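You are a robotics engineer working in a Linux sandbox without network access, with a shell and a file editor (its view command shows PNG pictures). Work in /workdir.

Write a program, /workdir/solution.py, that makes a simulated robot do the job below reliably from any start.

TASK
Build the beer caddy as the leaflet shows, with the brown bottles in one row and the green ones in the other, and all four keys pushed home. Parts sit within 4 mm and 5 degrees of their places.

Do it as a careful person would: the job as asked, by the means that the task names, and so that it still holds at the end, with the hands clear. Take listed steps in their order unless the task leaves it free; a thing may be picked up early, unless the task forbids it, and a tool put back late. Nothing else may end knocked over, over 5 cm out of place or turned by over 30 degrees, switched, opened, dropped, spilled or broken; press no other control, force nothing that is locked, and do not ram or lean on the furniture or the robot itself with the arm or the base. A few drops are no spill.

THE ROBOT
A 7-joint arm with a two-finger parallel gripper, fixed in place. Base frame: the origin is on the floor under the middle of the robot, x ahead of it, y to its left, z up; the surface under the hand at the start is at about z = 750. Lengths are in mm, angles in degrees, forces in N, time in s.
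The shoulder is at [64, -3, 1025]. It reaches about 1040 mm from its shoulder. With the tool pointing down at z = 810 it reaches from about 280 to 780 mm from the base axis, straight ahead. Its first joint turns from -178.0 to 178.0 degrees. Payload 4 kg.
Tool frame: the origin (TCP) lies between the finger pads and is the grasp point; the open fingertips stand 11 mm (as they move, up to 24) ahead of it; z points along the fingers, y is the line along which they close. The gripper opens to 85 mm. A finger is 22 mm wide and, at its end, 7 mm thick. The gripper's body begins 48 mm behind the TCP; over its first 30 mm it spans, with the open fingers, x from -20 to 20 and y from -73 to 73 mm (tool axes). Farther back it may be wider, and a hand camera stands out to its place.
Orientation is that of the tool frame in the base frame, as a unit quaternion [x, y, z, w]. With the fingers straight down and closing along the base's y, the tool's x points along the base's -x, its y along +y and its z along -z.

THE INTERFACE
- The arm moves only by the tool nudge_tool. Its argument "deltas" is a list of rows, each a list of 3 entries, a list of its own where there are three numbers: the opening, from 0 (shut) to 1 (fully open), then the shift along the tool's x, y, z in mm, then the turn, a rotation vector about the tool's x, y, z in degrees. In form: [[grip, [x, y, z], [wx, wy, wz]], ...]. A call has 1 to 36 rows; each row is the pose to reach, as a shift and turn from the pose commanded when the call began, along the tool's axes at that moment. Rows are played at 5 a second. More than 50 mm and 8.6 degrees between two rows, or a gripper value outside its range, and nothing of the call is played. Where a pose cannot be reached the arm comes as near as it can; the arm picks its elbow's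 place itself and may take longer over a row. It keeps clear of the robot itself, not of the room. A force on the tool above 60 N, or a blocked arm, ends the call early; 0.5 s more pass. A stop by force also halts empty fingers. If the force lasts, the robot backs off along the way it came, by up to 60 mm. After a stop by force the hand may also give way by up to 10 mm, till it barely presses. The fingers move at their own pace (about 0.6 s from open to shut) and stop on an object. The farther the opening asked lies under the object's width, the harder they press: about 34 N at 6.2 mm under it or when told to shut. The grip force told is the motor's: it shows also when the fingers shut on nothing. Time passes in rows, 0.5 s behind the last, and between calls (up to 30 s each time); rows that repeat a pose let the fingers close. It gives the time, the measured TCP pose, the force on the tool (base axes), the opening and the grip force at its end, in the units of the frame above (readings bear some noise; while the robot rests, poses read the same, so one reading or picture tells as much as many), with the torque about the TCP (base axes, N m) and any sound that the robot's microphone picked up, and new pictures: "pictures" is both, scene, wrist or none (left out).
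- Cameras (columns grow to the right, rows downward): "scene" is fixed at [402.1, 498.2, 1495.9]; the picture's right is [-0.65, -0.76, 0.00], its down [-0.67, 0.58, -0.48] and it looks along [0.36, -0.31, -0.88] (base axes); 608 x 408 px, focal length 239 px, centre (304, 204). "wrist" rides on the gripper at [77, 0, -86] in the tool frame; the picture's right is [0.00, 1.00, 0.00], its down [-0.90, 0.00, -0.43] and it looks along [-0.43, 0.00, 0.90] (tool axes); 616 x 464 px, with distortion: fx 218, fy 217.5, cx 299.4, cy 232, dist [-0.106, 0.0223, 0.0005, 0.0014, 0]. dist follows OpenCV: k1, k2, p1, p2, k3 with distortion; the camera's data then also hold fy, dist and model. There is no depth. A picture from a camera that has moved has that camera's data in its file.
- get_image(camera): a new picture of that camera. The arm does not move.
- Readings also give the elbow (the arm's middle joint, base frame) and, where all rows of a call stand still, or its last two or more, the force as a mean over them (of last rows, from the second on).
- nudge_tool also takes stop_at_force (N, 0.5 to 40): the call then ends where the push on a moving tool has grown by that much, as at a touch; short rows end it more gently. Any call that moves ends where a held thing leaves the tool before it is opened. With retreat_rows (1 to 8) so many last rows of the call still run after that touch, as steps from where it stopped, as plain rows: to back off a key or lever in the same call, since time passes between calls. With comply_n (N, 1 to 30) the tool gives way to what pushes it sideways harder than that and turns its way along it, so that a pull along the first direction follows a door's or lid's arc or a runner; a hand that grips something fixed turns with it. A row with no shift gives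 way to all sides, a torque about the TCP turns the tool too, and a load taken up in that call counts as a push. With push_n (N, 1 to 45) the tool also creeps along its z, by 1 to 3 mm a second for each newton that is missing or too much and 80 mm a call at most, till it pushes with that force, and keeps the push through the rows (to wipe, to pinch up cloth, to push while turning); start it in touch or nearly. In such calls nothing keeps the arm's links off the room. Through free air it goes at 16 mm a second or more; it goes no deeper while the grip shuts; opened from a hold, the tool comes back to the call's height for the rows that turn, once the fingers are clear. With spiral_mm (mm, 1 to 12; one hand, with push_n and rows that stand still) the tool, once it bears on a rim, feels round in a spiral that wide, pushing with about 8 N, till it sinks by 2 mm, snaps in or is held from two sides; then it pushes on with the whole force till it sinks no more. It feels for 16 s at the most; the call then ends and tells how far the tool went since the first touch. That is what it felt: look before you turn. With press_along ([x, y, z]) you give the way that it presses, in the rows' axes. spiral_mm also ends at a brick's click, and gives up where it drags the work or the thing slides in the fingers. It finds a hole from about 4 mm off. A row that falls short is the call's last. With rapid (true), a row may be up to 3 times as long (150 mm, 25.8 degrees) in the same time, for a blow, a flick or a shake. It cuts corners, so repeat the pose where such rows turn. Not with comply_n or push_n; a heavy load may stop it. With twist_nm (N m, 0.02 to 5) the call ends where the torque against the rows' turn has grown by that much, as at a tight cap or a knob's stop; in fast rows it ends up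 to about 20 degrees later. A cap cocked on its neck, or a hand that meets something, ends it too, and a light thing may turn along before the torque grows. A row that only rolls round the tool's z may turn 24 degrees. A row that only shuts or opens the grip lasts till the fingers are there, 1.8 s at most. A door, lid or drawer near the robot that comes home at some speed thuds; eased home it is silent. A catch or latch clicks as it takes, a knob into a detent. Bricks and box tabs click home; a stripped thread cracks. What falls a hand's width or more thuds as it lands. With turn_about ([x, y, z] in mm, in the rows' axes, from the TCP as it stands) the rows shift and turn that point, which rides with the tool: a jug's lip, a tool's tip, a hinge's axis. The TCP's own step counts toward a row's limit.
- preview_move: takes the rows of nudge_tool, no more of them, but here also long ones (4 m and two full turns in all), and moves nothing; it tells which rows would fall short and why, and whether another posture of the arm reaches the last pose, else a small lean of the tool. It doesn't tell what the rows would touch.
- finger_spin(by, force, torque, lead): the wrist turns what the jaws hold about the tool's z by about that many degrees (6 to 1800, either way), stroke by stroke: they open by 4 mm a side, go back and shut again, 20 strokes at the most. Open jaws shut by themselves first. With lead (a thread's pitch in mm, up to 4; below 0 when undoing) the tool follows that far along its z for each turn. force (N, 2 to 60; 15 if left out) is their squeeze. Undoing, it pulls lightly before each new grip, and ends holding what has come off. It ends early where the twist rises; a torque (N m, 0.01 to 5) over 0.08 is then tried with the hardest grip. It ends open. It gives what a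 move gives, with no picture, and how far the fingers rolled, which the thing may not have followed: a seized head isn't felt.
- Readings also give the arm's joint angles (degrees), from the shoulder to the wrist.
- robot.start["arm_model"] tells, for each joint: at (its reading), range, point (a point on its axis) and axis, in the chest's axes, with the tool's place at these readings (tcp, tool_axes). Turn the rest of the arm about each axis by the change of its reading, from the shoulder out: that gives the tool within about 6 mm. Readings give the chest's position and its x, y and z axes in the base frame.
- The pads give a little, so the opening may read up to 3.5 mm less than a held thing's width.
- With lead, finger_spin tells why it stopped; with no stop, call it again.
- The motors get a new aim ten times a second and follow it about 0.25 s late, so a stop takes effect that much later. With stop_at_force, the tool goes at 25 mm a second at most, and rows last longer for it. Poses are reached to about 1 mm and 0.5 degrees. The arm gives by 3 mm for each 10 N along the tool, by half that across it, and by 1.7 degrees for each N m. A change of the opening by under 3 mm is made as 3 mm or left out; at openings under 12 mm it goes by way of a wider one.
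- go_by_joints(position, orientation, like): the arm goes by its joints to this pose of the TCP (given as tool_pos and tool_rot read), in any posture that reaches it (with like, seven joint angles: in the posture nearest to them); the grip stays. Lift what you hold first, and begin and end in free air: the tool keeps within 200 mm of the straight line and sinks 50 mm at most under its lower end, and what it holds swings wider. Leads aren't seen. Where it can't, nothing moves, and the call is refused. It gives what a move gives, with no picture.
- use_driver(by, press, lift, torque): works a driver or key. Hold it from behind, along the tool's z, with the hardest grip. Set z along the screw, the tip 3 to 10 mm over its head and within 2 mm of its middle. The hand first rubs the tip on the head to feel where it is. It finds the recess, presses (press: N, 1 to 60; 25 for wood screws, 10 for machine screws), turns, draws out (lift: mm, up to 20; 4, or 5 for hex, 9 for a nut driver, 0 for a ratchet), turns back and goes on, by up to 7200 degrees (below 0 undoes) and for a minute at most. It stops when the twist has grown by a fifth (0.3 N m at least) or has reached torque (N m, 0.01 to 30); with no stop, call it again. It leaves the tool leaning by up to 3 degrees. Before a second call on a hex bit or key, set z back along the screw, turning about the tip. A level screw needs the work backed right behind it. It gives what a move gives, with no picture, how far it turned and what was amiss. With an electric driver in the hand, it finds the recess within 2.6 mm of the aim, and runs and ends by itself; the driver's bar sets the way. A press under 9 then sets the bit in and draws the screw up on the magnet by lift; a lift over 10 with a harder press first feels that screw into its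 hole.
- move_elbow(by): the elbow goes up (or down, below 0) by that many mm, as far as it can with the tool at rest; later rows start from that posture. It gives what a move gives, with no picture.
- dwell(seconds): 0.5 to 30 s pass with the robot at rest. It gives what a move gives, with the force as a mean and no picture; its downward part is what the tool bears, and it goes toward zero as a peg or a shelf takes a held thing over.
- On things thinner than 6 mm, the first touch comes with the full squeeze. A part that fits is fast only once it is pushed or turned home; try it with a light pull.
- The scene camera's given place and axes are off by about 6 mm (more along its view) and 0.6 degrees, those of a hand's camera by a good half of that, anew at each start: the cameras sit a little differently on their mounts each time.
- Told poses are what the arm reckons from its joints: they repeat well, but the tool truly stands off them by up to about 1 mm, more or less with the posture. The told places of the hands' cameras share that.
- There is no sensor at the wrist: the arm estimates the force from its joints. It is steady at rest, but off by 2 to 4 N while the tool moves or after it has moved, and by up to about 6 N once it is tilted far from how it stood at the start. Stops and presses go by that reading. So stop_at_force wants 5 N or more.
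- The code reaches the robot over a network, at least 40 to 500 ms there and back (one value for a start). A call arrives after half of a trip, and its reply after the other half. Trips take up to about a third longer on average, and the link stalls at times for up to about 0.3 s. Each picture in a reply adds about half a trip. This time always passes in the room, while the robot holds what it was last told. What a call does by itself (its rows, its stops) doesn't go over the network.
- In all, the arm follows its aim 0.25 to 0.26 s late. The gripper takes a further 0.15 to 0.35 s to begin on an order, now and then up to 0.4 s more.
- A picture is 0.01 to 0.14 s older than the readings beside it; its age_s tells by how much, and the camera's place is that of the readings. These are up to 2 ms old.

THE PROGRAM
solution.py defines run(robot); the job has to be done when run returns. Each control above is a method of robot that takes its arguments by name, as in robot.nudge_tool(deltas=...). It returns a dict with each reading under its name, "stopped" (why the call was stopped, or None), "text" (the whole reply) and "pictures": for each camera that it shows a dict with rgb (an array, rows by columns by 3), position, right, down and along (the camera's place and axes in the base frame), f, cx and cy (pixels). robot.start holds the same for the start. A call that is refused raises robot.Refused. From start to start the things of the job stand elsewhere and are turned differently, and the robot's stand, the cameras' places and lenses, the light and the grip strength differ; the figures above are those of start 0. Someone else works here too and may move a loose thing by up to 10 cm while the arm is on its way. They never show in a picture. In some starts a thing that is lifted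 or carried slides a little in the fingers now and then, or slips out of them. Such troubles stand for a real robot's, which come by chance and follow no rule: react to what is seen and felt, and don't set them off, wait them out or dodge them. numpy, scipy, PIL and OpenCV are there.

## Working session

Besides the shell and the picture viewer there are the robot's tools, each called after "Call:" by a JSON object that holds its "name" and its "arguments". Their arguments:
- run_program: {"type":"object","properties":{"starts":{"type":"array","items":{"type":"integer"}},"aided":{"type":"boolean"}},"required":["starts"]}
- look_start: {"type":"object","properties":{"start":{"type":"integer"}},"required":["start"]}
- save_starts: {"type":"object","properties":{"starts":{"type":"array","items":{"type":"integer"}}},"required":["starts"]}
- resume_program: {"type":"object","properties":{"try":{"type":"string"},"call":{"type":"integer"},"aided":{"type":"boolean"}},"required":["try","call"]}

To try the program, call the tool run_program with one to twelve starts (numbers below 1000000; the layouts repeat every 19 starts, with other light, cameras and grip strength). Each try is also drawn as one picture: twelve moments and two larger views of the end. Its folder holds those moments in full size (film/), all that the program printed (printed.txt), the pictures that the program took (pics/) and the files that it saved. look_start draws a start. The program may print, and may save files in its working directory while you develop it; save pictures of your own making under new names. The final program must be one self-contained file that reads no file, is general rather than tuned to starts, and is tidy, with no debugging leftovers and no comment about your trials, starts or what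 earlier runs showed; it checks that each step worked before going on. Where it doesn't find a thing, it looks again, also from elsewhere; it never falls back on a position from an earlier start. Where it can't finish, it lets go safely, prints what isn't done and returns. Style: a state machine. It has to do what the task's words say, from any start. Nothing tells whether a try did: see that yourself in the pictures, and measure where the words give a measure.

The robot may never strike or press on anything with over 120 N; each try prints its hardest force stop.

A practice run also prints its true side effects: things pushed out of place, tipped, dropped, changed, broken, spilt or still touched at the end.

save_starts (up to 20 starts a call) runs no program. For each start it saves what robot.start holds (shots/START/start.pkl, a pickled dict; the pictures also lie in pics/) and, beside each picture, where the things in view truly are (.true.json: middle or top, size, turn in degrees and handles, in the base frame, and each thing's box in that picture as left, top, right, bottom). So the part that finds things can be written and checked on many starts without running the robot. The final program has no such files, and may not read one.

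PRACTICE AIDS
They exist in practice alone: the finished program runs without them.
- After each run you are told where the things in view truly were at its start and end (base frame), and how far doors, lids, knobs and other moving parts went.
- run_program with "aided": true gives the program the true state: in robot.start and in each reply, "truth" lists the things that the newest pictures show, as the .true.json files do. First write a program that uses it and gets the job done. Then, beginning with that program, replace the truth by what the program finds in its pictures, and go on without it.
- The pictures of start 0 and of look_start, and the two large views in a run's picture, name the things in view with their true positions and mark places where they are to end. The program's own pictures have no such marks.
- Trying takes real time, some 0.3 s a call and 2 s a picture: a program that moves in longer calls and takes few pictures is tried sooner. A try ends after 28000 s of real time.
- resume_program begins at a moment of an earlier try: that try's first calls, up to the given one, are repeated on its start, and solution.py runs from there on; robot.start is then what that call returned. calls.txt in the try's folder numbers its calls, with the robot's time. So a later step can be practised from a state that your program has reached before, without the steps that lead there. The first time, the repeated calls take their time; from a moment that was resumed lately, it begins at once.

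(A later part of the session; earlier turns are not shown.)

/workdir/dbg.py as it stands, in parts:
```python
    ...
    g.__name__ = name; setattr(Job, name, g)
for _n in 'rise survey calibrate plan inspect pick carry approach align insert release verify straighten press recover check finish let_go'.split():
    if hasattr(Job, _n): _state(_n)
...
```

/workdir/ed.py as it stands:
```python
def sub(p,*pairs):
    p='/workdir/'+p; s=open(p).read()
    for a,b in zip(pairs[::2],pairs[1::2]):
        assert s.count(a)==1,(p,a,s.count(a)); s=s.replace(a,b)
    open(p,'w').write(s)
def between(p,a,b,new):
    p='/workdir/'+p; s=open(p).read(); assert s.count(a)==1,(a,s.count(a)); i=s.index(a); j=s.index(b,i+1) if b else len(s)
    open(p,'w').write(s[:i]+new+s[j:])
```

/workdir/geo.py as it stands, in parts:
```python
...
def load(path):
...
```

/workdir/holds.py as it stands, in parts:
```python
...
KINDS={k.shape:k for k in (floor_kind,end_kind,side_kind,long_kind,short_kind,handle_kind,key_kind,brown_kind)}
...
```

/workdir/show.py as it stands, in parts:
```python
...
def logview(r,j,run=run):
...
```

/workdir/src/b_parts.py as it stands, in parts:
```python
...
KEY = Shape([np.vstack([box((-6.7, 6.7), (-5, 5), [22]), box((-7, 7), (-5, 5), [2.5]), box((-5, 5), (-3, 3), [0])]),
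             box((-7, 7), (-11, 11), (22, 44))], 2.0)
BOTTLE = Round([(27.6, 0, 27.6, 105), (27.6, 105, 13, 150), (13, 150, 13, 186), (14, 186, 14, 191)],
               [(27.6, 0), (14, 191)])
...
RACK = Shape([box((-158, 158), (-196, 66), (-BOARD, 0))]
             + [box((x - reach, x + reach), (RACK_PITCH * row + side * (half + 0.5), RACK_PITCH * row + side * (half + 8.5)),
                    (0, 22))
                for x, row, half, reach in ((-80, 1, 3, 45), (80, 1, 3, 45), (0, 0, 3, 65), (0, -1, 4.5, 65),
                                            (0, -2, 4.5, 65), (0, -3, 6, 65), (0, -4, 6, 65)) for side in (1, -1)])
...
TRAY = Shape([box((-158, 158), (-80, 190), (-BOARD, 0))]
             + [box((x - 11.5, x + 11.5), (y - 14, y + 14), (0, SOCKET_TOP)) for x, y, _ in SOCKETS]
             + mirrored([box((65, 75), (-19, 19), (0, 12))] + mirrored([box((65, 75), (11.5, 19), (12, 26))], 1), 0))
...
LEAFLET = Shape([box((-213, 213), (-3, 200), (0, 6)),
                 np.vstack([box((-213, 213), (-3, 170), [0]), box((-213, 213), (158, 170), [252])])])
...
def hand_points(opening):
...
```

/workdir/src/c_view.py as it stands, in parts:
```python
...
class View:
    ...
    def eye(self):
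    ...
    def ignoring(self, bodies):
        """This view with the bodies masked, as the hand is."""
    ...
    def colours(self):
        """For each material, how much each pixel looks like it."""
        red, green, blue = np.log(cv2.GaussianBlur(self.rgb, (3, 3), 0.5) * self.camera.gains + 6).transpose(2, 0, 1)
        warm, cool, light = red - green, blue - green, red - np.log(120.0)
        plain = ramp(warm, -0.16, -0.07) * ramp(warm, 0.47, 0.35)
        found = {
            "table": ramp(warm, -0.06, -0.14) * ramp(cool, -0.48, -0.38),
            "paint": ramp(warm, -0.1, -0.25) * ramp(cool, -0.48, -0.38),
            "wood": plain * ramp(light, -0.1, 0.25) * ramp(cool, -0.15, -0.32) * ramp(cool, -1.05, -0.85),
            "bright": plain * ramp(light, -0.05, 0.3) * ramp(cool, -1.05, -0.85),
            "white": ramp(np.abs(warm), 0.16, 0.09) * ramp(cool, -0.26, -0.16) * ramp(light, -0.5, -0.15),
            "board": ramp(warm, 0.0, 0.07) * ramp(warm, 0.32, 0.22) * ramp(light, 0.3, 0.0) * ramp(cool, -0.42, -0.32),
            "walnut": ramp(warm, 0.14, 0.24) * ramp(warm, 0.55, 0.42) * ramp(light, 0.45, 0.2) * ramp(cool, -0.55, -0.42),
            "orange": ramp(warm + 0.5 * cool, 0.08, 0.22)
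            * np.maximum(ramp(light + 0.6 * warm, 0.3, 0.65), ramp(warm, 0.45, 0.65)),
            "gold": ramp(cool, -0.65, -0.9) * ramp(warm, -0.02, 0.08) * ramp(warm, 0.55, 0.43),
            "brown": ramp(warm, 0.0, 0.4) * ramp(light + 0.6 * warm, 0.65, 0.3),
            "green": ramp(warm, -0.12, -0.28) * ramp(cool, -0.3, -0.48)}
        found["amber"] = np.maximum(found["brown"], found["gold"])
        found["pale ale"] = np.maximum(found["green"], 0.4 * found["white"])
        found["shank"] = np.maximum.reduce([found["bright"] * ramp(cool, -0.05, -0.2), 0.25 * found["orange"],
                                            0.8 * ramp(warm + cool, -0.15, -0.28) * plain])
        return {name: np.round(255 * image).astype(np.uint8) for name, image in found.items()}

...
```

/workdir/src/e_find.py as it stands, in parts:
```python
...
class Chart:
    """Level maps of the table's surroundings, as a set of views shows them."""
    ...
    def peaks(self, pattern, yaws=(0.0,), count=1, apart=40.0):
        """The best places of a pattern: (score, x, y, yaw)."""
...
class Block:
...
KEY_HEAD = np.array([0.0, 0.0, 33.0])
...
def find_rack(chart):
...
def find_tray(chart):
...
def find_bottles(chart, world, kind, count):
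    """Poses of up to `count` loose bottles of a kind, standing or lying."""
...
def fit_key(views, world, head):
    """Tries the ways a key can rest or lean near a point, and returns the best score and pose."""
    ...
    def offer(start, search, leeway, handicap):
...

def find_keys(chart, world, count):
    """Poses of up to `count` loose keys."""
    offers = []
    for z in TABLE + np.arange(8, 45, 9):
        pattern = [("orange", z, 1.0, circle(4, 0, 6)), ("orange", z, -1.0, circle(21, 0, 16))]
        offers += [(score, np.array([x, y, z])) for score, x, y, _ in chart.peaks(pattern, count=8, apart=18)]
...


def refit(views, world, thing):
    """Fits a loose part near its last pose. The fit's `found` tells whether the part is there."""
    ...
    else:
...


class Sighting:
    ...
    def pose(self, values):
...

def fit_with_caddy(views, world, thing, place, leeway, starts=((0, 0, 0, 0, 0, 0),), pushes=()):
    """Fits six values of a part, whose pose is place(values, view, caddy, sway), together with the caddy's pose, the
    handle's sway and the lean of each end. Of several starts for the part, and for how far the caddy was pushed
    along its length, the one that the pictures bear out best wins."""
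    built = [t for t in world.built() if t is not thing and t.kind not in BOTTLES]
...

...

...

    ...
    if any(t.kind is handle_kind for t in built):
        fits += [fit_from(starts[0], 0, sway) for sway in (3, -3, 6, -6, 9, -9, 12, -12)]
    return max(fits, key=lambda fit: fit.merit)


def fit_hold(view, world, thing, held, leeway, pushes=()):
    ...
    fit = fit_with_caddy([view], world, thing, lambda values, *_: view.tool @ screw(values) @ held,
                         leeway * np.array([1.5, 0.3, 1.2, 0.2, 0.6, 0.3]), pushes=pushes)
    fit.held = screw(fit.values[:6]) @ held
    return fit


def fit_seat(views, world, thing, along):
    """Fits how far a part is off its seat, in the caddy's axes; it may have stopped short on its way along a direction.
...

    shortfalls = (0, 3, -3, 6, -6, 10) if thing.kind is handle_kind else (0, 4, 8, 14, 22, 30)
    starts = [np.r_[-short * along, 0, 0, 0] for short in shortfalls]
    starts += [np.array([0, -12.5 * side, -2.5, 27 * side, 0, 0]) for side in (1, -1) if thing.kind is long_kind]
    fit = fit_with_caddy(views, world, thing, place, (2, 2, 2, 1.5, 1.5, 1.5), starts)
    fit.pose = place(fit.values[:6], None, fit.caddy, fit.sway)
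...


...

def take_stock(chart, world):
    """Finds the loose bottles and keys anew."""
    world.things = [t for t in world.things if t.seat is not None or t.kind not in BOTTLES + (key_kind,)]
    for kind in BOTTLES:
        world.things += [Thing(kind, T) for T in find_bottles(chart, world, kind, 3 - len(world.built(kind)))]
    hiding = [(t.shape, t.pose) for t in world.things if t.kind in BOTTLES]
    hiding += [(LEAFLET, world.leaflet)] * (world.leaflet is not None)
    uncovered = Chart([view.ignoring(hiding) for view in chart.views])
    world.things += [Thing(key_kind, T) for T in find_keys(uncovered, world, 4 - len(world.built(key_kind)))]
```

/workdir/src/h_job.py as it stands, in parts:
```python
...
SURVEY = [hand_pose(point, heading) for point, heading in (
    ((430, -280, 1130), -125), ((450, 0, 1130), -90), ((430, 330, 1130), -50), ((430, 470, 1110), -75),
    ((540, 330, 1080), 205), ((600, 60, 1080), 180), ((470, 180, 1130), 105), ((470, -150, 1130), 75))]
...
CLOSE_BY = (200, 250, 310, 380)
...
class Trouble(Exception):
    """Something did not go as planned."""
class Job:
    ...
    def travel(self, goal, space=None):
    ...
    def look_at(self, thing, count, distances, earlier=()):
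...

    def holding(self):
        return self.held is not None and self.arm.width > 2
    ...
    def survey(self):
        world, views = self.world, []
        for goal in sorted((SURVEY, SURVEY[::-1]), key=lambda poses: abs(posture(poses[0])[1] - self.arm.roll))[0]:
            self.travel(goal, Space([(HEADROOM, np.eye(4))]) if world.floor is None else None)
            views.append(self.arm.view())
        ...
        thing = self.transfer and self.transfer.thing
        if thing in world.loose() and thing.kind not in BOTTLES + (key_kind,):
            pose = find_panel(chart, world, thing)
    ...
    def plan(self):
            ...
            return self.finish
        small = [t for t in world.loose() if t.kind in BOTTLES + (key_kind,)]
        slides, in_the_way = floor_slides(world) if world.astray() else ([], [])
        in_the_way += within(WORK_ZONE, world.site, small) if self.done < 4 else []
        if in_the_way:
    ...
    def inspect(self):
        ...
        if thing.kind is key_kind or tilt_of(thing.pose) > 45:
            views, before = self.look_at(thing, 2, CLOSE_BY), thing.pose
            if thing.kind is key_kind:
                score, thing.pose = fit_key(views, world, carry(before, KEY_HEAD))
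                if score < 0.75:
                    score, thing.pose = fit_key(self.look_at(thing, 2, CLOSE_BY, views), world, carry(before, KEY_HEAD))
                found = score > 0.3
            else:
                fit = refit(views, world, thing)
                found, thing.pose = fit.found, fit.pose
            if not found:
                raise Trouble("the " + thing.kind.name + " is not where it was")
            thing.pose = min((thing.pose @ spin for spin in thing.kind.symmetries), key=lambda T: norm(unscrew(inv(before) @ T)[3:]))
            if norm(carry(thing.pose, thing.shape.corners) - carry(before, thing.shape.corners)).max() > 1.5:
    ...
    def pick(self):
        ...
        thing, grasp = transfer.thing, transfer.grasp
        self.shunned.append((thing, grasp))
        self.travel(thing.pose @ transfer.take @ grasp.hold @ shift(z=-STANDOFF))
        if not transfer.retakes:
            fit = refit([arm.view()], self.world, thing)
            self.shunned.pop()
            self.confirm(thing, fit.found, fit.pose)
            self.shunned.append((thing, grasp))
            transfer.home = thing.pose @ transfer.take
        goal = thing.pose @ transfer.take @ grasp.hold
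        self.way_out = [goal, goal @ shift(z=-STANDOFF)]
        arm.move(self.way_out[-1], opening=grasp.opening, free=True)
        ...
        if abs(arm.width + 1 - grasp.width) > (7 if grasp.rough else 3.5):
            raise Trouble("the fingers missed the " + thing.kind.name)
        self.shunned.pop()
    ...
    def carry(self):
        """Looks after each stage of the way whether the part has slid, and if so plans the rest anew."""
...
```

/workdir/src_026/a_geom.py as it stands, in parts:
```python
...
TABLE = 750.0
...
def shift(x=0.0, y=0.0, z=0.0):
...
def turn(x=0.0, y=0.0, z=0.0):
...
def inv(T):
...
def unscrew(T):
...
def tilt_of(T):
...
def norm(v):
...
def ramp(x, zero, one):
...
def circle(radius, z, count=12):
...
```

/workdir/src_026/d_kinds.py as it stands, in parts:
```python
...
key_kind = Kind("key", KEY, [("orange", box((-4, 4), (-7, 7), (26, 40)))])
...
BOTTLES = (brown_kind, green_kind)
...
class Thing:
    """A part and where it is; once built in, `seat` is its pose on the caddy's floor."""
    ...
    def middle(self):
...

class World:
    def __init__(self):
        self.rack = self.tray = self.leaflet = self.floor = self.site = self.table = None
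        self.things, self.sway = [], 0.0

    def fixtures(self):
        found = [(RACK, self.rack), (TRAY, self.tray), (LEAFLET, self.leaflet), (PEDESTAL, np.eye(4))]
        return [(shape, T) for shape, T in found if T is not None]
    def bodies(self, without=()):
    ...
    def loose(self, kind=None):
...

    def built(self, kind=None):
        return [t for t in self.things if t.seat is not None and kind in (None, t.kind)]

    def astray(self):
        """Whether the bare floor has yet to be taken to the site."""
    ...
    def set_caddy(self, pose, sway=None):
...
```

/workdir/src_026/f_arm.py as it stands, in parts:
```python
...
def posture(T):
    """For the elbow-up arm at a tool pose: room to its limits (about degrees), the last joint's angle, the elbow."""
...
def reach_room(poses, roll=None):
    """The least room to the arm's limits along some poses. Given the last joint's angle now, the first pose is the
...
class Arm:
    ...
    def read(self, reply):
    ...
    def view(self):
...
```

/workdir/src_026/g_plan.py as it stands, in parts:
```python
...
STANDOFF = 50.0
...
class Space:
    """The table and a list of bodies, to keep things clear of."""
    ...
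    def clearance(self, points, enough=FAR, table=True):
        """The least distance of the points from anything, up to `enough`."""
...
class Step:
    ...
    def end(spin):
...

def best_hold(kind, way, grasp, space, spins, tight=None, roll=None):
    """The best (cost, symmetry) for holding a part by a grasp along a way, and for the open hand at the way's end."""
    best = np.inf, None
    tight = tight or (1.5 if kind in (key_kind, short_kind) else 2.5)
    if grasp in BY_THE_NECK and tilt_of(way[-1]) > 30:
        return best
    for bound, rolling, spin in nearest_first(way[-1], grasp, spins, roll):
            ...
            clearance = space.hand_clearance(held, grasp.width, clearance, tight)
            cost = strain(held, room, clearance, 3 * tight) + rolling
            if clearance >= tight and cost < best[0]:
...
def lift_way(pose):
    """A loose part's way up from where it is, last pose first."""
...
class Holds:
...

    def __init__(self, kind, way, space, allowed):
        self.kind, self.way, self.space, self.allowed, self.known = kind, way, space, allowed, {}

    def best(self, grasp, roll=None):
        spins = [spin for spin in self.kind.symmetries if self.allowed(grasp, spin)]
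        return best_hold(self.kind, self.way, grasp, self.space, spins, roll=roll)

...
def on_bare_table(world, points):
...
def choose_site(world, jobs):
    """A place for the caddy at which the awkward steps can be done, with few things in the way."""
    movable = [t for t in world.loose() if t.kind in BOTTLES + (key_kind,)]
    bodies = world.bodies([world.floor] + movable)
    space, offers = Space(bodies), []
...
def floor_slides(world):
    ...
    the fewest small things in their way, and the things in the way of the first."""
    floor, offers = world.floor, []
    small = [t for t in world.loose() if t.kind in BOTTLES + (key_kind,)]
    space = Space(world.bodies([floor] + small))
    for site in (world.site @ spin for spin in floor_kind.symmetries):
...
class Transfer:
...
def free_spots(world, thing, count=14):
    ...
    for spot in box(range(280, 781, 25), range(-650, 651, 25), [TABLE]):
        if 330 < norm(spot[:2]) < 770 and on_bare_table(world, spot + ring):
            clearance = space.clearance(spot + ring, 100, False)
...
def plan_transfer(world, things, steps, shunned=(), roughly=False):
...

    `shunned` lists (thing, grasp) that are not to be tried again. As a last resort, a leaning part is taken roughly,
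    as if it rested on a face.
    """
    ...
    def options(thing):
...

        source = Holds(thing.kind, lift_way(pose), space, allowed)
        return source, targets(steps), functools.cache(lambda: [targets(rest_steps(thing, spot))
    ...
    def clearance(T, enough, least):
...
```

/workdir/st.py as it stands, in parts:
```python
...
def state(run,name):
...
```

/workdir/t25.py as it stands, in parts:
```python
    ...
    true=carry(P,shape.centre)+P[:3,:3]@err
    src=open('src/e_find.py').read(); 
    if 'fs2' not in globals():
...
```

```bash
cd /workdir; python3 - <<'E'
exec(open('ed.py').read())
sub('src/c_view.py','''        """For each material, how much each pixel looks like it."""
        red, green, blue = np.log(cv2.GaussianBlur(self.rgb, (3, 3), 0.5) * self.camera.gains + 6).transpose(2, 0, 1)
''','''        """For each material, how much each pixel looks like it. In a glare, orange washes out till it may be wood."""
        levels = cv2.GaussianBlur(self.rgb, (3, 3), 0.5)
        red, green, blue = np.log(levels * self.camera.gains + 6).transpose(2, 0, 1)
''','''        found["amber"] =''','''        top, middle, low = levels.transpose(2, 0, 1)
        washed_out = ramp(top, 232, 248) * ramp(top - low, 20, 40) * (0.5 + 0.5 * ramp(top - middle, 35, 70))
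        found["orange"] = np.maximum(found["orange"], washed_out)
        found["amber"] =''')
E
cat holds.py | head -30; cat dev.py | head -60; export OMP_NUM_THREADS=1 OPENBLAS_NUM_THREADS=1; timeout 550 python3 t34.py 026.31 026.29
```

```text
import sys; _a=sys.argv; sys.argv=['x','017.1']; exec(open('show.py').read().split("if __name__")[0]); sys.argv=_a
import re,time
KINDS={k.shape:k for k in (floor_kind,end_kind,side_kind,long_kind,short_kind,handle_kind,key_kind,brown_kind)}
def records(pattern,name='hold'):
    for run in sorted(glob.glob('/workdir/runs/'+pattern)):
        if not os.path.exists(run+'/log.pkl'): continue
        L=pickle.load(open(run+'/log.pkl','rb')); txt=open(run+'/detail.txt').read()
        for i,r in enumerate(L):
            if r['name']!=name or 'told' not in r: continue
            m=re.search(r'\[%d\] %s pic.*?T-est \[(.*?)\] yaw \S+ tilt (\d+)/(\S+)'%(i,name),txt)
            if not m: continue
            th=[(globals()[n],T) for n,T in r['things']]
            x=re.search(r'\[%d\] hold pic \d+ xzp \[(.*?)\]'%i,txt); r['xzp']=np.array(x.group(1).split(),float) if x else None
            yield '%s.%s[%d]'%(run.split('/')[-1][:3],run.split('start')[-1],i),r['things'][0][0],r,run,th,np.array(m.group(1).split(),float),float(m.group(2))
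import glob,json,pickle,os,sys
exec(''.join(open(f).read() for f in sorted(glob.glob('/workdir/src/*.py'))))
NOMINAL=shift(77,0,-86); NOMINAL[:3,:3]=np.array([[0,1,0],[-0.9027,0,-0.4303],[-0.4303,0,0.9027]]).T
def loadview(path,mount,opening=85.):
    d=json.load(open(path+'.json')); d['rgb']=cv2.imread(path+'.png')[...,::-1]
    if not isinstance(mount,Camera): c=Camera(); c.mount=mount; mount=c
    v=View(d,mount,None,opening); v.tool=v.told@inv(NOMINAL)
    return v
def overlay(v,things,s=3,crop=None,others=(),pad=25):
    im=cv2.resize(v.rgb[...,::-1].astype('u1'),None,fx=s,fy=s,interpolation=cv2.INTER_CUBIC); al=[]
    for sh,T in things:
        P=carry(T,sh.edges(carry(inv(T),v.eye))[0]); ok=v.sees(P,list(things)+list(others))
        for u in v.pixels(P[ok]):
            c=((u+.5)*s-.5); al.append(c); cv2.circle(im,(int(c[0]*16),int(c[1]*16)),12,(255,0,255),-1,cv2.LINE_AA,4)
    if crop is None and al:
        al=np.array(al); l,t=np.maximum(al.min(0)-pad*s,0).astype(int); r,b=(al.max(0)+pad*s).astype(int); return im[t:b,l:r]
    if crop is None: return im
    l,t,r,b=[int(c*s) for c in crop]; return im[t:b,l:r]
def tile(ims,cols,out='v/a.png'):
    rows=[]
    for j in range(0,len(ims),cols):
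        H=max(i.shape[0] for i in ims[j:j+cols]); rows.append(np.hstack([cv2.copyMakeBorder(i,0,H-i.shape[0],0,4,0) for i in ims[j:j+cols]]))
    W=max(r.shape[1] for r in rows); cv2.imwrite(out,np.vstack([cv2.copyMakeBorder(r,0,4,0,W-r.shape[1],0) for r in rows]))
def rectv(v,T,xr,yr,s=4,grid=10,lab=20,axes=(0,1),gamma=1):
    xs=np.arange(xr[0],xr[1],1/s); ys=np.arange(yr[1],yr[0],-1/s); X,Y=np.meshgrid(xs,ys)
    P=T[:3,3]+X[...,None]*T[:3,axes[0]]+Y[...,None]*T[:3,axes[1]]; u=v.pixels(P).astype('f4')
    im=cv2.remap(v.rgb[...,::-1].astype('u1'),u[...,0],u[...,1],cv2.INTER_CUBIC); im=(255*(im/255.)**gamma).astype('u1')
    if grid:
        ov=im.copy()
        for g in range(int(np.ceil(xr[0]/grid))*grid,int(xr[1])+1,grid): a=int(round((g-xr[0])*s)); cv2.line(ov,(a,0),(a,len(ys)),(255,255,0),1)
        for g in range(int(np.ceil(yr[0]/grid))*grid,int(yr[1])+1,grid): a=int(round((yr[1]-g)*s)); cv2.line(ov,(0,a),(len(xs),a),(255,255,0),1)
        im=cv2.addWeighted(im,.7,ov,.3,0)
        for g in range(int(np.ceil(xr[0]/lab))*lab,int(xr[1])+1,lab): cv2.putText(im,str(g),(int((g-xr[0])*s)+1,12),0,.42,(255,0,255),1)
        for g in range(int(np.ceil(yr[0]/lab))*lab,int(yr[1])+1,lab): cv2.putText(im,str(g),(1,int((yr[1]-g)*s)-1),0,.42,(255,0,255),1)
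    return im
def edge_report(views,shape,T,others=(),reach=2.5,minn=6):
    """per straight edge: least-squares 3D offset of the picture edges"""
    groups={}
    for v in views:
        pts,ways=shape.edges(carry(inv(T),v.eye)); P=carry(T,pts); ok=v.sees(P,[(shape,T)]+list(others))
        if not ok.any(): continue
        tgt,ac,con=find_edges(v,P[ok],ways[ok]@T[:3,:3].T,reach)
        at=v.pixels(P[ok]); r=np.sum((tgt-at)*ac,1)
        J=np.array([np.sum((v.pixels(P[ok]+.1*T[:3,k])-at)*ac,1)/.1 for k in range(3)]).T
        for p,w,ri,j,c in zip(pts[ok],ways[ok],r,J,con):
            if c<8: continue
            w=w*np.sign(w[np.argmax(np.abs(w))]); key=tuple(np.round(np.r_[w,p-w*(p@w)],1)+0.); groups.setdefault(key,[]).append(np.r_[j,ri])
    for k,g in sorted(groups.items()):
        g=np.array(g)
        if len(g)<minn: continue
        w=np.ones(len(g))
        for _ in range(6):
            A=(g[:,:3].T*w)@g[:,:3]+np.eye(3)*.05; d=np.linalg.solve(A,g[:,:3].T@(w*g[:,3])); e=g[:,3]-g[:,:3]@d; w=1/(1+(e/.4)**2)
        sd=np.sqrt(np.diag(np.linalg.inv(A)))*.4
        print('dir',*[float(x) for x in k[:3]],'at',*[float(x) for x in k[3:]],'n',len(g),'off',' '.join('%5.2f'%x if s<.5 else '    -' for x,s in zip(d,sd)),'med %.2f'%np.median(np.abs(e)))
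np.set_printoptions(precision=2,suppress=True,linewidth=160)
def survey_paths(k): return [f[:-4] for f in sorted(glob.glob(f'/workdir/sv/{k}/*_wrist.png'))][1:]
def truth(k):
    out={}
    for f in glob.glob(f'/workdir/shots/{k}/pics/*.true.json'):
026.29[43] 10 old 0.97 new 0.93 err 0.4 tilt 0.0 0 [0. 0. 1.] 1.5s
026.29[61] 10 old 1.03 new 1.00 err 0.5 tilt 0.0 0 [0. 0. 1.] 1.4s
026.29[68] 10 old 0.98 new 1.01 err 1.1 tilt 0.0 0 [0. 0. 1.] 1.4s
026.29[170] 10 old 0.72 new 0.89 err 0.1 tilt 0.0 0 [0. 0. 1.] 1.4s
026.29[171] 10 old 0.73 new 0.84 err 0.1 tilt 0.0 0 [0. 0. 1.] 2.8s
026.29[177] 10 old 0.76 new 0.84 err 0.4 tilt 0.0 4 [-0.03 -0.05  1.  ] 1.4s
026.29[185] 10 old 0.29 new 0.74 err 0.5 tilt 0.0 0 [0. 0. 1.] 1.4s
026.29[186] 10 old 0.69 new 0.88 err 0.7 tilt 0.0 0 [0. 0. 1.] 2.7s
026.29[197] 10 old 0.87 new 0.84 err 0.5 tilt 90.0 90 [0. 1. 0.] 1.4s
026.29[203] 10 old 0.47 new 0.82 err 0.7 tilt 0.0 0 [0. 0. 1.] 1.4s
026.29[204] 10 old 0.62 new 0.85 err 0.9 tilt 0.0 0 [0. 0. 1.] 2.7s
026.31[46] 12 old 0.96 new 0.88 err 1.5 tilt 0.0 1 [ 0.02 -0.01  1.  ] 1.4s
026.31[54] 12 old 0.05 new 0.59 err 0.9 tilt 0.0 0 [0. 0. 1.] 1.4s
026.31[55] 12 old 0.07 new 0.75 err 0.8 tilt 0.0 0 [0. 0. 1.] 2.9s
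026.31[59] 12 old 0.81 new 0.90 err 0.7 tilt 0.0 0 [0. 0. 1.] 1.5s
026.31[78] 12 old 0.83 new 1.16 err 1.2 tilt 90.0 90 [-1.  0.  0.] 1.4s
026.31[84] 12 old -0.10 new 0.71 err 0.8 tilt 90.0 90 [-1.  0.  0.] 1.3s
026.31[85] 12 old -0.06 new 0.76 err 0.8 tilt 90.0 90 [-1.  0.  0.] 2.7s
[0.72 0.85 1.43] [0.71 0.86 1.79]
```

```bash
cd /workdir; cat st.py; ls runs/026_start31/st | tr '\n' ' '; (OMP_NUM_THREADS=1 OPENBLAS_NUM_THREADS=1 python3 t34.py > /tmp/t34.out 2>&1 &) ; ./d.sh 026.31 300 400 | cut -c1-200
```

```text
# offline: exec(open('st.py').read()); job=state('017.0','441_plan')
exec(open('/workdir/holds.py').read())
os.makedirs('/tmp/w',exist_ok=True); os.chdir('/tmp/w'); exec(open('/workdir/dbg.py').read().split('class _Robot')[0]+'class _Robot: pass\n'); os.chdir('/workdir')
def state(run,name):
    job=_U(open('/workdir/runs/%s/st/%s.pkl'%(run.replace('.','_start'),name),'rb')).load()[0]
    for k,v in World().__dict__.items(): job.world.__dict__.setdefault(k,v)
    return job
123_pick.pkl 130_carry.pkl 133_align.pkl 134_insert.pkl 152_plan.pkl 159_pick.pkl 168_carry.pkl 177_align.pkl 178_insert.pkl 185_plan.pkl 197_recover.pkl 215_plan.pkl 220_pick.pkl 230_carry.pkl 237_recover.pkl 238_carry.pkl 242_recover.pkl 243_carry.pkl 250_align.pkl 255_insert.pkl 283_plan.pkl 289_pick.pkl 297_carry.pkl 302_align.pkl 303_insert.pkl 309_plan.pkl 319_recover.pkl 31_pick.pkl 31_plan.pkl 337_plan.pkl 337_recover.pkl 354_plan.pkl 354_recover.pkl 371_plan.pkl 371_recover.pkl 388_plan.pkl 388_recover.pkl 405_plan.pkl 405_recover.pkl 41_align.pkl 422_plan.pkl 422_recover.pkl 42_insert.pkl 439_plan.pkl 439_recover.pkl 456_plan.pkl 456_recover.pkl 457_finish.pkl 48_pick.pkl 48_plan.pkl 56_carry.pkl 61_align.pkl 62_insert.pkl 80_pick.pkl 80_plan.pkl 88_carry.pkl 96_align.pkl 97_insert.pkl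  [81] slide pic 301 still sh 0.87 n 63 T-est [-0.1 -0.4 0.5] yaw 30.7 tilt 90/90.2
approach@301 align@302  [82] slide pic 303 still sh 0.92 n 63 T-est [-0. 0.1 -0.] yaw 5.4 tilt 90/90.0
 [83] hold pic 303 xzp [-0.9 0.6 0.1] cad [0. 0. 0. 0. 0.] sh 0.76 n 47 sup 0.67 T-est [0.5 -0.2 -0.9] yaw 20.8 tilt 90/90.1 | T-est [0.2 0.7 0.]
insert@303  touch beyond 0.7
release@307 PLAN@309(j2)  plan floor key: key at [454.8 550.1 757.] tilt 90 g12 -> [115.4 0. 4.]
inspect@309  [84] key pic 315 score -0.10 at [446.3 548. 772.] z [0. 0. -100.] T-est [6.3 7.6 15.] yaw 33.3 tilt 90/180.0
 UNEXPECTED wedge key [456.0, 550.0, 757.0] yaw 5.0 tilt 90 off 18
 [85] key pic 319 score -0.06 at [440.1 545.9 772.] z [0. 0. -100.] T-est [12.4 10.8 15.] yaw 39.2 tilt 90/180.0
TROUBLE the key is not where it was
recover@319 rise@320 survey@320  [86] key pic 337 score 0.81 at [577.5 182.2 769.] z [0. 100. 0.] T-est [0.6 0. -1.2] yaw 0.2 tilt 90/90.0
 [87] key pic 337 score -0.04 at [750.4 137.9 772.] z [0. 0. -100.] T-est [3.7 -2.7 -0.] yaw 38.6 tilt 0/180.0
 [88] stock pic 337 ['handl 511,226 t0', 'short 434,-266 t0', 'short 594,-266 t0', 'long 514,-310 t0', 'side 514,-354 t0', 'side 514,-398 t0', 'brown 516,294 t0', 'brown 396,299 t0', 'brown 632,280 t0
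PLAN@337(j2)  plan None
 plan None
TROUBLE no way to take a key
recover@337 rise@338 survey@338  [89] key pic 354 score 0.77 at [577.6 182.1 769.] z [0. 100. 0.] T-est [0.6 0. -1.] yaw 0.7 tilt 90/90.0
 [90] key pic 354 score -0.05 at [751.7 138. 772.] z [0. 0. -100.] T-est [3.8 -4. -0.] yaw 39.4 tilt 0/180.0
 [91] stock pic 354 ['handl 511,226 t0', 'short 434,-266 t0', 'short 594,-266 t0', 'long 514,-310 t0', 'side 514,-354 t0', 'side 514,-398 t0', 'brown 516,294 t0', 'brown 632,280 t0', 'brown 396,299 t0
PLAN@354(j2)  plan None
 plan None
TROUBLE no way to take a key
recover@354 rise@355 survey@355  [92] key pic 371 score 0.79 at [577.9 181.9 769.] z [0. 100. 0.] T-est [0.6 0. -0.7] yaw 0.1 tilt 90/90.0
 [93] key pic 371 score -0.05 at [751.4 138. 772.] z [0. 0. -100.] T-est [3.7 -3.8 -0.] yaw 39.2 tilt 0/180.0
 [94] stock pic 371 ['handl 511,226 t0', 'short 434,-266 t0', 'short 594,-266 t0', 'long 514,-310 t0', 'side 514,-354 t0', 'side 514,-398 t0', 'brown 516,294 t0', 'brown 396,299 t0', 'brown 632,280 t0
PLAN@371(j2)  plan None
 plan None
TROUBLE no way to take a key
recover@371 rise@372 survey@372  [95] key pic 388 score 0.75 at [577.5 182.1 769.] z [0. 100. 0.] T-est [0.6 0. -1.1] yaw 0.6 tilt 90/90.0
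 [96] stock pic 388 ['handl 511,226 t0', 'short 434,-266 t0', 'short 594,-266 t0', 'long 514,-310 t0', 'side 514,-354 t0', 'side 514,-398 t0', 'brown 516,294 t0', 'brown 396,299 t0', 'brown 632,281 t0
PLAN@388(j2)  plan None
 plan None
TROUBLE no way to take a key
recover@388 rise@389 survey@389 
```

```bash
cd /workdir; export OMP_NUM_THREADS=1 OPENBLAS_NUM_THREADS=1; cat > t46.py <<'E'
exec(open('st.py').read()); job=state('026.31','337_plan'); w=job.world
for k in w.loose(key_kind):
    print(carry(inv(w.tray),k.middle), (inv(w.tray)@k.pose)[:3,:3].round(2).tolist())
k=w.loose(key_kind)[0]; sp=Space(w.bodies([k])); out=[]
for i,g in enumerate(key_kind.grasps):
    for spin in key_kind.symmetries:
        T=k.pose@spin@g.hold
        if T[2,2]<0.05 and reach_room([T])>2:
            c=min(sp.clearance(carry(T@shift(z=-b),hand_points(g.opening)),9) for b in (0,12,25))
            out.append((round(c,1),i,g.width,g.opening,g.rough,round(g.cost,1),round(np.degrees(np.arccos(-T[2,2])))))
print(sorted(out)[::-1][:12])
print([(t.kind.name,carry(inv(w.tray),t.middle).round()) for t in w.loose() if norm(t.middle-k.middle)<220])
E
python3 t46.py
```

```text
[ 69.9 -38.3  11. ] [[-0.56, 0.0, -0.83], [-0.83, -0.0, 0.56], [0.0, 1.0, 0.0]]
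[246.1 -67.5  14. ] [[-0.28, 0.96, 0.0], [0.96, 0.28, 0.0], [0.0, 0.0, -1.0]]
[(np.float64(1.4), 181, 44, 51, True, np.float64(4.8), 15), (np.float64(1.4), 180, 44, 51, True, np.float64(4.6), 15), (np.float64(0.2), 157, 44, 56, True, np.float64(3.5), 15), (np.float64(0.2), 156, 44, 56, True, np.float64(3.3), 15), (np.float64(-1.0), 178, 44, 51, True, np.float64(4.6), 0), (np.float64(-2.2), 158, 44, 56, True, np.float64(3.3), 15), (np.float64(-2.2), 154, 44, 56, True, np.float64(3.3), 0), (np.float64(-3.1), 219, 14, 21, True, np.float64(5.7), 20), (np.float64(-3.1), 218, 14, 21, True, np.float64(5.5), 20), (np.float64(-3.5), 215, 14, 21, True, np.float64(8.4), 20), (np.float64(-3.5), 214, 14, 21, True, np.float64(8.2), 20), (np.float64(-3.5), 197, 14, 26, True, np.float64(7.1), 20)]
[('handle', array([ 0.,  0., 20.])), ('brown bottle', array([-0., 69., 96.])), ('brown bottle', array([116.,  65.,  96.])), ('green bottle', array([104., 156.,  96.])), ('key', array([ 70., -38.,  11.])), ('key', array([246., -67.,  14.]))]
```

```bash
cd /workdir; cat > /tmp/e2.py <<'E'
exec(open('ed.py').read())
J='src/h_job.py'; F='src/e_find.py'; G='src/g_plan.py'; D='src/d_kinds.py'
sub(D,'''class World:
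    def __init__(self):
        self.rack = self.tray = self.leaflet = self.floor = self.site = self.table = None
        self.things, self.sway = [], 0.0
''','''class World:
    """What is known of the table. `doubts` are the spots at which a part was looked or felt for in vain."""

    def __init__(self):
        self.rack = self.tray = self.leaflet = self.floor = self.site = self.table = None
        self.things, self.doubts, self.sway = [], [], 0.0
''','''    def astray(self):''','''    def doubted(self, point, radius=12.0):
        return sum(norm(point - spot) < radius for spot in self.doubts)

    def astray(self):''')
between(F,'def find_keys(','def refit(','''def find_keys(chart, world, count, known):
    """Poses of up to `count` loose keys. Besides the orange spots, the places where keys were are looked at."""
    offers = []
    for z in TABLE + np.arange(8, 45, 9):
        pattern = [("orange", z, 1.0, circle(4, 0, 6)), ("orange", z, -1.0, circle(21, 0, 16))]
        offers += [(score, np.array([x, y, z])) for score, x, y, _ in chart.peaks(pattern, count=8, apart=18) if score > 0.55]
    found, tried = [], [carry(t.pose, KEY_HEAD) for t in world.built(key_kind)]
    for score, head in sorted(offers, key=lambda offer: -offer[0]) + [(0.3, carry(pose, KEY_HEAD)) for pose in known]:
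        if all(norm((head - other) * (1, 1, 0.4)) > 17 for other in tried) and sum(m > 1 for m, _ in found) <= count:
            fit, pose = fit_key(chart.views, world, head)
            if score + fit > 0.6 and all(norm(carry(pose, KEY_HEAD) - other) > 12 for other in tried):
                found.append((score + fit - 0.25 * world.doubted(carry(pose, KEY.centre)), pose))
            tried += [head, carry(pose, KEY_HEAD)]
    return [pose for _, pose in sorted(found, key=lambda offer: -offer[0])[:count]]


''')
sub(F,'''    world.things = [t for t in world.things if t.seat''','''    known = [t.pose for t in world.loose(key_kind)]
    world.things = [t for t in world.things if t.seat''','4 - len(world.built(key_kind)))]','4 - len(world.built(key_kind)), known)]',
'''starts=((0, 0, 0, 0, 0, 0),), pushes=()):''','''starts=((0, 0, 0, 0, 0, 0),), pushes=(), sways=()):''',
'''Of several starts for the part, and for how far the caddy was pushed
    along its length, the one that the pictures bear out best wins.''','''Of several starts for the part, and for how far the caddy or the
    handle was pushed along its length, the one that the pictures bear out best wins.''',
'''for sway in (3, -3, 6, -6, 9, -9, 12, -12)]''','''for sway in sways]''',
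'''pushes=pushes)
    fit.held''','''pushes=pushes, sways=(3, -3, *pushes))
    fit.held''',
'''(2, 2, 2, 1.5, 1.5, 1.5), starts)''','''(2, 2, 2, 1.5, 1.5, 1.5), starts, sways=(3, -3, 6, -6, 9, -9))''',
'''(0, 3, -3, 6, -6, 10) if''','''(0, 3, -3, 6, -6, 10, -10) if''')
sub(G,'''def best_hold(kind, way, grasp, space, spins, tight=None, roll=None):
    """The best (cost, symmetry) for holding a part by a grasp along a way, and for the open hand at the way's end."""
    best = np.inf, None
    tight = tight or (1.5 if kind in (key_kind, short_kind) else 2.5)
''','''def best_hold(kind, way, grasp, space, spins, tight=None, roll=None):
    """The best (cost, symmetry) for holding a part by a grasp along a way, and for the open hand at the way's end.
    `tight` is the least clearance that will do, if not the usual one."""
    best, usual = (np.inf, None), 1.5 if kind in (key_kind, short_kind) else 2.5
    tight = tight or usual
''','clearance, 3 * tight) + rolling','clearance, 3 * usual) + rolling',
'''    def __init__(self, kind, way, space, allowed):
        self.kind, self.way, self.space, self.allowed, self.known = kind, way, space, allowed, {}
''','''    def __init__(self, kind, way, space, allowed, tight=None):
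        self.kind, self.way, self.space, self.allowed, self.tight, self.known = kind, way, space, allowed, tight, {}
''','spins, roll=roll)','spins, self.tight, roll)',
'''        if 330 < norm(spot[:2]) < 770 and on_bare_table(world, spot + ring):''','''        if 330 < norm(spot[:2]) < 770 and on_bare_table(world, spot + ring) and not world.doubted(spot, 80):''',
'''As a last resort, a leaning part is taken roughly,
    as if it rested on a face.''','''As a last resort, a part is taken roughly: as if it
    rested on a face, and with fingers that may graze things.''',
'''lift_way(pose), space, allowed)''','''lift_way(pose), space, allowed, -1.0 if roughly else None)''')
sub(J,'''    def holding(self):''','''    def confirm(self, thing, found, pose):
        """Takes a part's pose from a close look. If that doesn't show it, the robot takes stock anew, once a spot."""
        if found:
            thing.pose = pose
        elif not self.world.doubted(thing.middle):
            self.world.doubts.append(thing.middle)
            raise Trouble("the " + thing.kind.name + " is not where it was")

    def holding(self):''')
between(J,'''            views, before = self.look_at(thing, 2''','''            thing.pose = min((thing.pose @ spin''','''            views, before = self.look_at(thing, 2, CLOSE_BY), thing.pose
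            if thing.kind is key_kind:
                score, pose = fit_key(views, world, carry(before, KEY_HEAD))
                if score < 0.75:
                    score, pose = fit_key(self.look_at(thing, 2, CLOSE_BY, views), world, carry(before, KEY_HEAD))
                self.confirm(thing, score > 0.3, pose)
            else:
                fit = refit(views, world, thing)
                self.confirm(thing, fit.found, fit.pose)
''')
between(J,'''        self.shunned.append((thing, grasp))
        self.travel(''','''        goal = thing.pose @ transfer.take @ grasp.hold
''','''        self.shunned.append((thing, grasp))
        self.travel(thing.pose @ transfer.take @ grasp.hold @ shift(z=-STANDOFF))
        if not transfer.retakes:
            self.shunned.pop()
            fit = refit([arm.view()], self.world, thing)
            self.confirm(thing, fit.found, fit.pose)
            self.shunned.append((thing, grasp))
            transfer.home = thing.pose @ transfer.take
''')
sub(J,'''            raise Trouble("the fingers missed''','''            self.world.doubts.append(thing.middle)
            raise Trouble("the fingers missed''',
'''        world, views = self.world, []
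        for goal in sorted((SURVEY, SURVEY[::-1]), key=lambda poses: abs(posture(poses[0])[1] - self.arm.roll))[0]:
''','''        """Looks over the whole table; after repeated troubles, from other places each time."""
        world, views, chance = self.world, [], np.random.default_rng(self.troubles)
        for goal in sorted((SURVEY, SURVEY[::-1]), key=lambda poses: abs(posture(poses[0])[1] - self.arm.roll))[0]:
            other = shift(*chance.uniform(-70, 70, 2)) @ goal @ turn(z=chance.uniform(-40, 40))
            goal = other if self.troubles > 1 and reach_room([other]) > 8 else goal
''',
'''        take_stock(chart, world)
''','''        take_stock(chart, world)
        for handle in world.built(handle_kind):
            world.set_caddy(world.floor.pose, world.sway + fit_seat(views, world, handle, np.eye(3)[0]).values[0])
''')
sub('dbg.py','align insert release','align insert seat release')
E
python3 /tmp/e2.py; cat /tmp/t34.out; sed -n '/def inspect/,/def carry/p' src/h_job.py
```

```text
    def inspect(self):
        """Keys and lying things get a closer look from two sides."""
        world, thing = self.world, self.transfer.thing
        if thing.kind is key_kind or tilt_of(thing.pose) > 45:
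            views, before = self.look_at(thing, 2, CLOSE_BY), thing.pose
            if thing.kind is key_kind:
                score, pose = fit_key(views, world, carry(before, KEY_HEAD))
                if score < 0.75:
                    score, pose = fit_key(self.look_at(thing, 2, CLOSE_BY, views), world, carry(before, KEY_HEAD))
                self.confirm(thing, score > 0.3, pose)
            else:
                fit = refit(views, world, thing)
                self.confirm(thing, fit.found, fit.pose)
            thing.pose = min((thing.pose @ spin for spin in thing.kind.symmetries), key=lambda T: norm(unscrew(inv(before) @ T)[3:]))
            if norm(carry(thing.pose, thing.shape.corners) - carry(before, thing.shape.corners)).max() > 1.5:
                self.transfer = plan_transfer(world, [thing], self.steps, self.shunned)
                if self.transfer is None:
                    return self.plan
        return self.pick

    def pick(self):
        arm, transfer = self.arm, self.transfer
        thing, grasp = transfer.thing, transfer.grasp
        self.shunned.append((thing, grasp))
        self.travel(thing.pose @ transfer.take @ grasp.hold @ shift(z=-STANDOFF))
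        if not transfer.retakes:
            self.shunned.pop()
            fit = refit([arm.view()], self.world, thing)
            self.confirm(thing, fit.found, fit.pose)
            self.shunned.append((thing, grasp))
            transfer.home = thing.pose @ transfer.take
        goal = thing.pose @ transfer.take @ grasp.hold
        self.way_out = [goal, goal @ shift(z=-STANDOFF)]
        arm.move(self.way_out[-1], opening=grasp.opening, free=True)
        self.guarded(goal @ shift(z=-12), goal, force=10)
        arm.grip(0)
        if abs(arm.width + 1 - grasp.width) > (7 if grasp.rough else 3.5):
            self.world.doubts.append(thing.middle)
            raise Trouble("the fingers missed the " + thing.kind.name)
        self.shunned.pop()
        if thing.kind is handle_kind:
            thing.seat, self.world.sway = None, 0.0
        error = unscrew(inv(arm.pose) @ goal)
        self.held = screw(error * (1, 0, 1, 0, 1, 0)) @ inv(grasp.hold)
        self.sighting = Sighting(arm.view(), thing.kind, self.held, grasp.width, self.world.bodies([thing]))
        self.held = self.sighting.play @ self.held
        if transfer.exit is None:
            self.way_out = self.way()[::-1]
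            return self.seat
        self.way_out = [arm.aim, shift(*transfer.exit) @ arm.aim]
        self.guarded(self.way_out[-1], force=25)
        return self.approach if transfer.step.joined else self.carry

    def carry(self):
```

```bash
cd /workdir; cat > /tmp/e3.py <<'E'
exec(open('ed.py').read())
J='src/h_job.py'; F='src/e_find.py'
sub(J,'''            self.shunned.pop()
            fit = refit([arm.view()], self.world, thing)
            self.confirm(thing, fit.found, fit.pose)
            self.shunned.append((thing, grasp))
''','''            fit = refit([arm.view()], self.world, thing)
            self.confirm(thing, fit.found, fit.pose)
''','''            self.world.doubts.append(thing.middle)
            raise Trouble("the " + thing.kind.name + " is not where''','''            self.world.doubts.append(thing.middle)
            self.shunned = [entry for entry in self.shunned if entry[0] is not thing]
            raise Trouble("the " + thing.kind.name + " is not where''')
between(F,'def take_stock(',None,'''def take_stock(chart, world):
    """Finds the loose bottles and keys anew. One that is where it was stays the same thing."""
    def enter(kind, poses):
        for pose in poses:
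            thing = Thing(kind, pose)
            thing = next((t for t in before if t.kind is kind and norm(t.middle - thing.middle) < 5), thing)
            thing.pose = pose
            world.things.append(thing)

    before = world.small()
    world.things = [t for t in world.things if t not in before]
    for kind in BOTTLES:
        enter(kind, find_bottles(chart, world, kind, 3 - len(world.built(kind))))
    hiding = [(t.shape, t.pose) for t in world.things if t.kind in BOTTLES]
    hiding += [(LEAFLET, world.leaflet)] * (world.leaflet is not None)
    uncovered = Chart([view.ignoring(hiding) for view in chart.views])
    enter(key_kind, find_keys(uncovered, world, 4 - len(world.built(key_kind)), [t.pose for t in before if t.kind is key_kind]))
''')
sub('src/d_kinds.py','''    def built(self, kind=None):''','''    def small(self):
        """The loose bottles and keys."""
        return [t for t in self.loose() if t.kind in BOTTLES + (key_kind,)]

    def built(self, kind=None):''')
sub(J,'''        small = [t for t in world.loose() if t.kind in BOTTLES + (key_kind,)]
''','','world.site, small)','world.site, world.small())','if thing in world.loose() and thing.kind not in BOTTLES + (key_kind,):','if thing in world.loose() and thing not in world.small():')
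sub('src/g_plan.py','''    movable = [t for t in world.loose() if t.kind in BOTTLES + (key_kind,)]
''','''    movable = world.small()
''','''    floor, offers = world.floor, []
    small = [t for t in world.loose() if t.kind in BOTTLES + (key_kind,)]
''','''    floor, small, offers = world.floor, world.small(), []
''')
E
python3 /tmp/e3.py
cat > t47.py <<'E'
# stock regression: rerun take_stock on logged surveys, compare with what was found then
exec(open('holds.py').read())
for run in sorted(glob.glob('/workdir/runs/%s'%sys.argv[1]))[int(sys.argv[2])::int(sys.argv[3])]:
    L=pickle.load(open(run+'/log.pkl','rb')); done=0
    for i,r in enumerate(L):
        if r['name']!='stock' or (done and 'all' not in sys.argv): continue
        done+=1; vs=[logview(r,j,run) for j in range(len(r['views']))]
        for v in vs: v.camera=vs[0].camera
        th=[(globals()[n],T) for n,T in r['things']]; w=World(); g=lambda s:next((T for sh,T in th if sh is s),None)
        w.rack,w.tray,w.leaflet=g(RACK),g(TRAY),g(LEAFLET)
        w.things=[Thing(KINDS[s],T) for s,T in th if s in KINDS and s not in (KEY,BOTTLE)]; w.floor=w.things[0]; w.floor.seat=np.eye(4)
        t=time.time(); ch=Chart(vs); take_stock(ch,w); old=[(s,T) for s,T in th if s in (KEY,BOTTLE)]; out=[]
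        for x in w.small():
            s,T=min([o for o in old if o[0] is x.shape],key=lambda o:norm(carry(o[1],o[0].centre)-x.middle)); d=norm(carry(T,s.centre)-x.middle)
            if d>1.5 or abs(tilt_of(T)-tilt_of(x.pose))>5: out.append('%s %s d %.1f tilt %d/%d'%(x.kind.name,x.middle.round(),d,tilt_of(x.pose),tilt_of(T)))
        R,Ty=find_rack(ch),find_tray(ch)
        print(run[-11:],i,len(w.small()),len(old),out,'rack',None if R is None else unscrew(inv(R)@w.rack)[[0,1,5]].round(1),'tray',None if Ty is None else unscrew(inv(Ty)@w.tray)[[0,1,5]].round(1),'%.0fs'%(time.time()-t),flush=True)
E
export OMP_NUM_THREADS=1 OPENBLAS_NUM_THREADS=1; timeout 570 python3 t47.py '026_*' 0 1; cat /tmp/t34.out
```

```text
026_start19 4 10 10 [] rack [-0.  -0.2  0.1] tray [ 0.1 -0.1 -0.2] 34s
026_start20 5 10 10 [] rack [-0. -0. -0.] tray [ 0.   0.2 -0. ] 36s
026_start21 4 10 10 [] rack [-0.1 -0.2  0. ] tray [ 0.  -0.2 -0. ] 34s
026_start22 4 10 10 [] rack [-0.2 -0.1  0.1] tray [-0.  -0.3 -0. ] 35s
026_start23 4 10 10 [] rack [-0.  -0.2 -0. ] tray [-0.1  0.1  0. ] 30s
026_start26 4 10 10 [] rack [-0.  -0.2 -0. ] tray [ 0.1 -0.1  0. ] 33s
026_start28 4 10 10 [] rack [-0.  -0.1  0. ] tray [0.  0.7 0.1] 25s
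026_start29 4 10 10 ['green bottle [285. -39. 786.] d 5.4 tilt 85/84'] rack [-0. -0. -0.] tray [ 0.1 -0.2 -0. ] 21s
026_start30 4 10 10 [] rack [ 0.1 -0.3  0. ] tray [-0.   0.1  0.1] 26s
026_start31 4 10 10 ['key [746. 142. 772.] d 4.5 tilt 0/180'] rack None tray [-0.  -0.2 -0. ] 32s
026_start33 4 10 10 [] rack [-0.1 -0.1  0. ] tray [ 0.1 -0.  -0.2] 28s
026_start35 4 10 10 [] rack [-0.  -0.2  0. ] tray [-0.1  0.  -0. ] 38s
025.19[50] 0 old 0.83 new 0.81 err 1.5 tilt 0.0 0 [0. 0. 1.] 1.4s
025.19[57] 0 old 0.93 new 0.86 err 2.0 tilt 0.0 0 [0. 0. 1.] 1.4s
025.21[32] 2 old 0.78 new 0.71 err 1.1 tilt 0.0 0 [0. 0. 1.] 1.1s
025.21[41] 2 old 0.92 new 0.84 err 0.7 tilt 0.0 0 [0. 0. 1.] 0.9s
025.22[55] 3 old 0.42 new 0.63 err 1.5 tilt 180.0 180 [ 0.  0. -1.] 0.9s
025.22[59] 3 old 0.44 new 0.68 err 0.6 tilt 180.0 180 [ 0.  0. -1.] 0.9s
025.24[33] 5 old 0.96 new 0.82 err 0.9 tilt 0.0 0 [0. 0. 1.] 1.0s
025.24[40] 5 old 0.80 new 0.70 err 1.0 tilt 0.0 0 [0. 0. 1.] 1.0s
025.25[41] 6 old 0.70 new 0.58 err 0.9 tilt 0.0 0 [0. 0. 1.] 1.0s
025.25[190] 6 old 0.89 new 0.83 err 0.8 tilt 0.0 0 [0. 0. 1.] 1.4s
025.25[197] 6 old 0.84 new 0.82 err 0.5 tilt 0.0 0 [0. 0. 1.] 1.3s
025.32[142] 13 old 1.07 new 1.12 err 1.8 tilt 105.0 106 [-0.96  0.01 -0.27] 1.3s
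025.34[32] 15 old 1.06 new 1.01 err 2.1 tilt 0.0 0 [0. 0. 1.] 1.2s
026.19[37] 0 old 0.92 new 0.83 err 1.0 tilt 0.0 0 [0. 0. 1.] 1.2s
026.19[44] 0 old 0.93 new 0.90 err 1.8 tilt 0.0 0 [0. 0. 1.] 1.2s
026.19[59] 0 old 0.89 new 0.83 err 1.8 tilt 0.0 0 [0. 0. 1.] 1.1s
026.20[36] 1 old 0.89 new 0.84 err 0.6 tilt 0.0 0 [0. 0. 1.] 1.3s
026.20[50] 1 old 1.06 new 1.02 err 2.1 tilt 0.0 0 [0. 0. 1.] 1.4s
026.21[33] 2 old 0.76 new 0.73 err 2.2 tilt 0.0 0 [0. 0. 1.] 1.2s
026.21[46] 2 old 0.79 new 0.81 err 1.2 tilt 0.0 0 [0. 0. 1.] 1.2s
026.21[180] 2 old 0.80 new 0.76 err 0.9 tilt 0.0 0 [0. 0. 1.] 1.4s
026.26[150] 7 old 1.08 new 1.08 err 1.3 tilt 92.0 96 [-0.06 -0.99 -0.1 ] 1.5s
026.26[156] 7 old 0.83 new 0.81 err 1.1 tilt 0.0 0 [0. 0. 1.] 1.4s
026.28[33] 9 old 0.77 new 0.82 err 0.7 tilt 0.0 0 [0. 0. 1.] 1.3s
026.28[154] 9 old 0.87 new 0.86 err 1.3 tilt 7.0 0 [0. 0. 1.] 1.2s
026.29[171] 10 old 0.73 new 0.84 err 0.1 tilt 0.0 0 [0. 0. 1.] 2.3s
026.29[177] 10 old 0.76 new 0.84 err 0.4 tilt 0.0 4 [-0.03 -0.05  1.  ] 1.0s
026.29[185] 10 old 0.29 new 0.74 err 0.5 tilt 0.0 0 [0. 0. 1.] 1.1s
026.29[197] 10 old 0.87 new 0.84 err 0.5 tilt 90.0 90 [0. 1. 0.] 1.3s
026.29[203] 10 old 0.47 new 0.82 err 0.7 tilt 0.0 0 [0. 0. 1.] 1.2s
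026.29[204] 10 old 0.62 new 0.85 err 0.9 tilt 0.0 0 [0. 0. 1.] 2.4s
026.31[54] 12 old 0.05 new 0.59 err 0.9 tilt 0.0 0 [0. 0. 1.] 1.2s
026.31[55] 12 old 0.07 new 0.75 err 0.8 tilt 0.0 0 [0. 0. 1.] 2.4s
026.31[84] 12 old -0.10 new 0.71 err 0.8 tilt 90.0 90 [-1.  0.  0.] 1.2s
026.31[85] 12 old -0.06 new 0.76 err 0.8 tilt 90.0 90 [-1.  0.  0.] 2.5s
026.33[47] 14 old 0.90 new 0.79 err 1.5 tilt 0.0 0 [0. 0. 1.] 1.0s
026.35[5] 16 old 0.93 new 0.88 err 2.4 tilt 2.0 0 [0. 0. 1.] 1.2s
026.35[54] 16 old 1.02 new 0.93 err 2.0 tilt 0.0 0 [0. 0. 1.] 1.2s
[0.87 0.92 1.24] [0.94 0.94 1.27]
```

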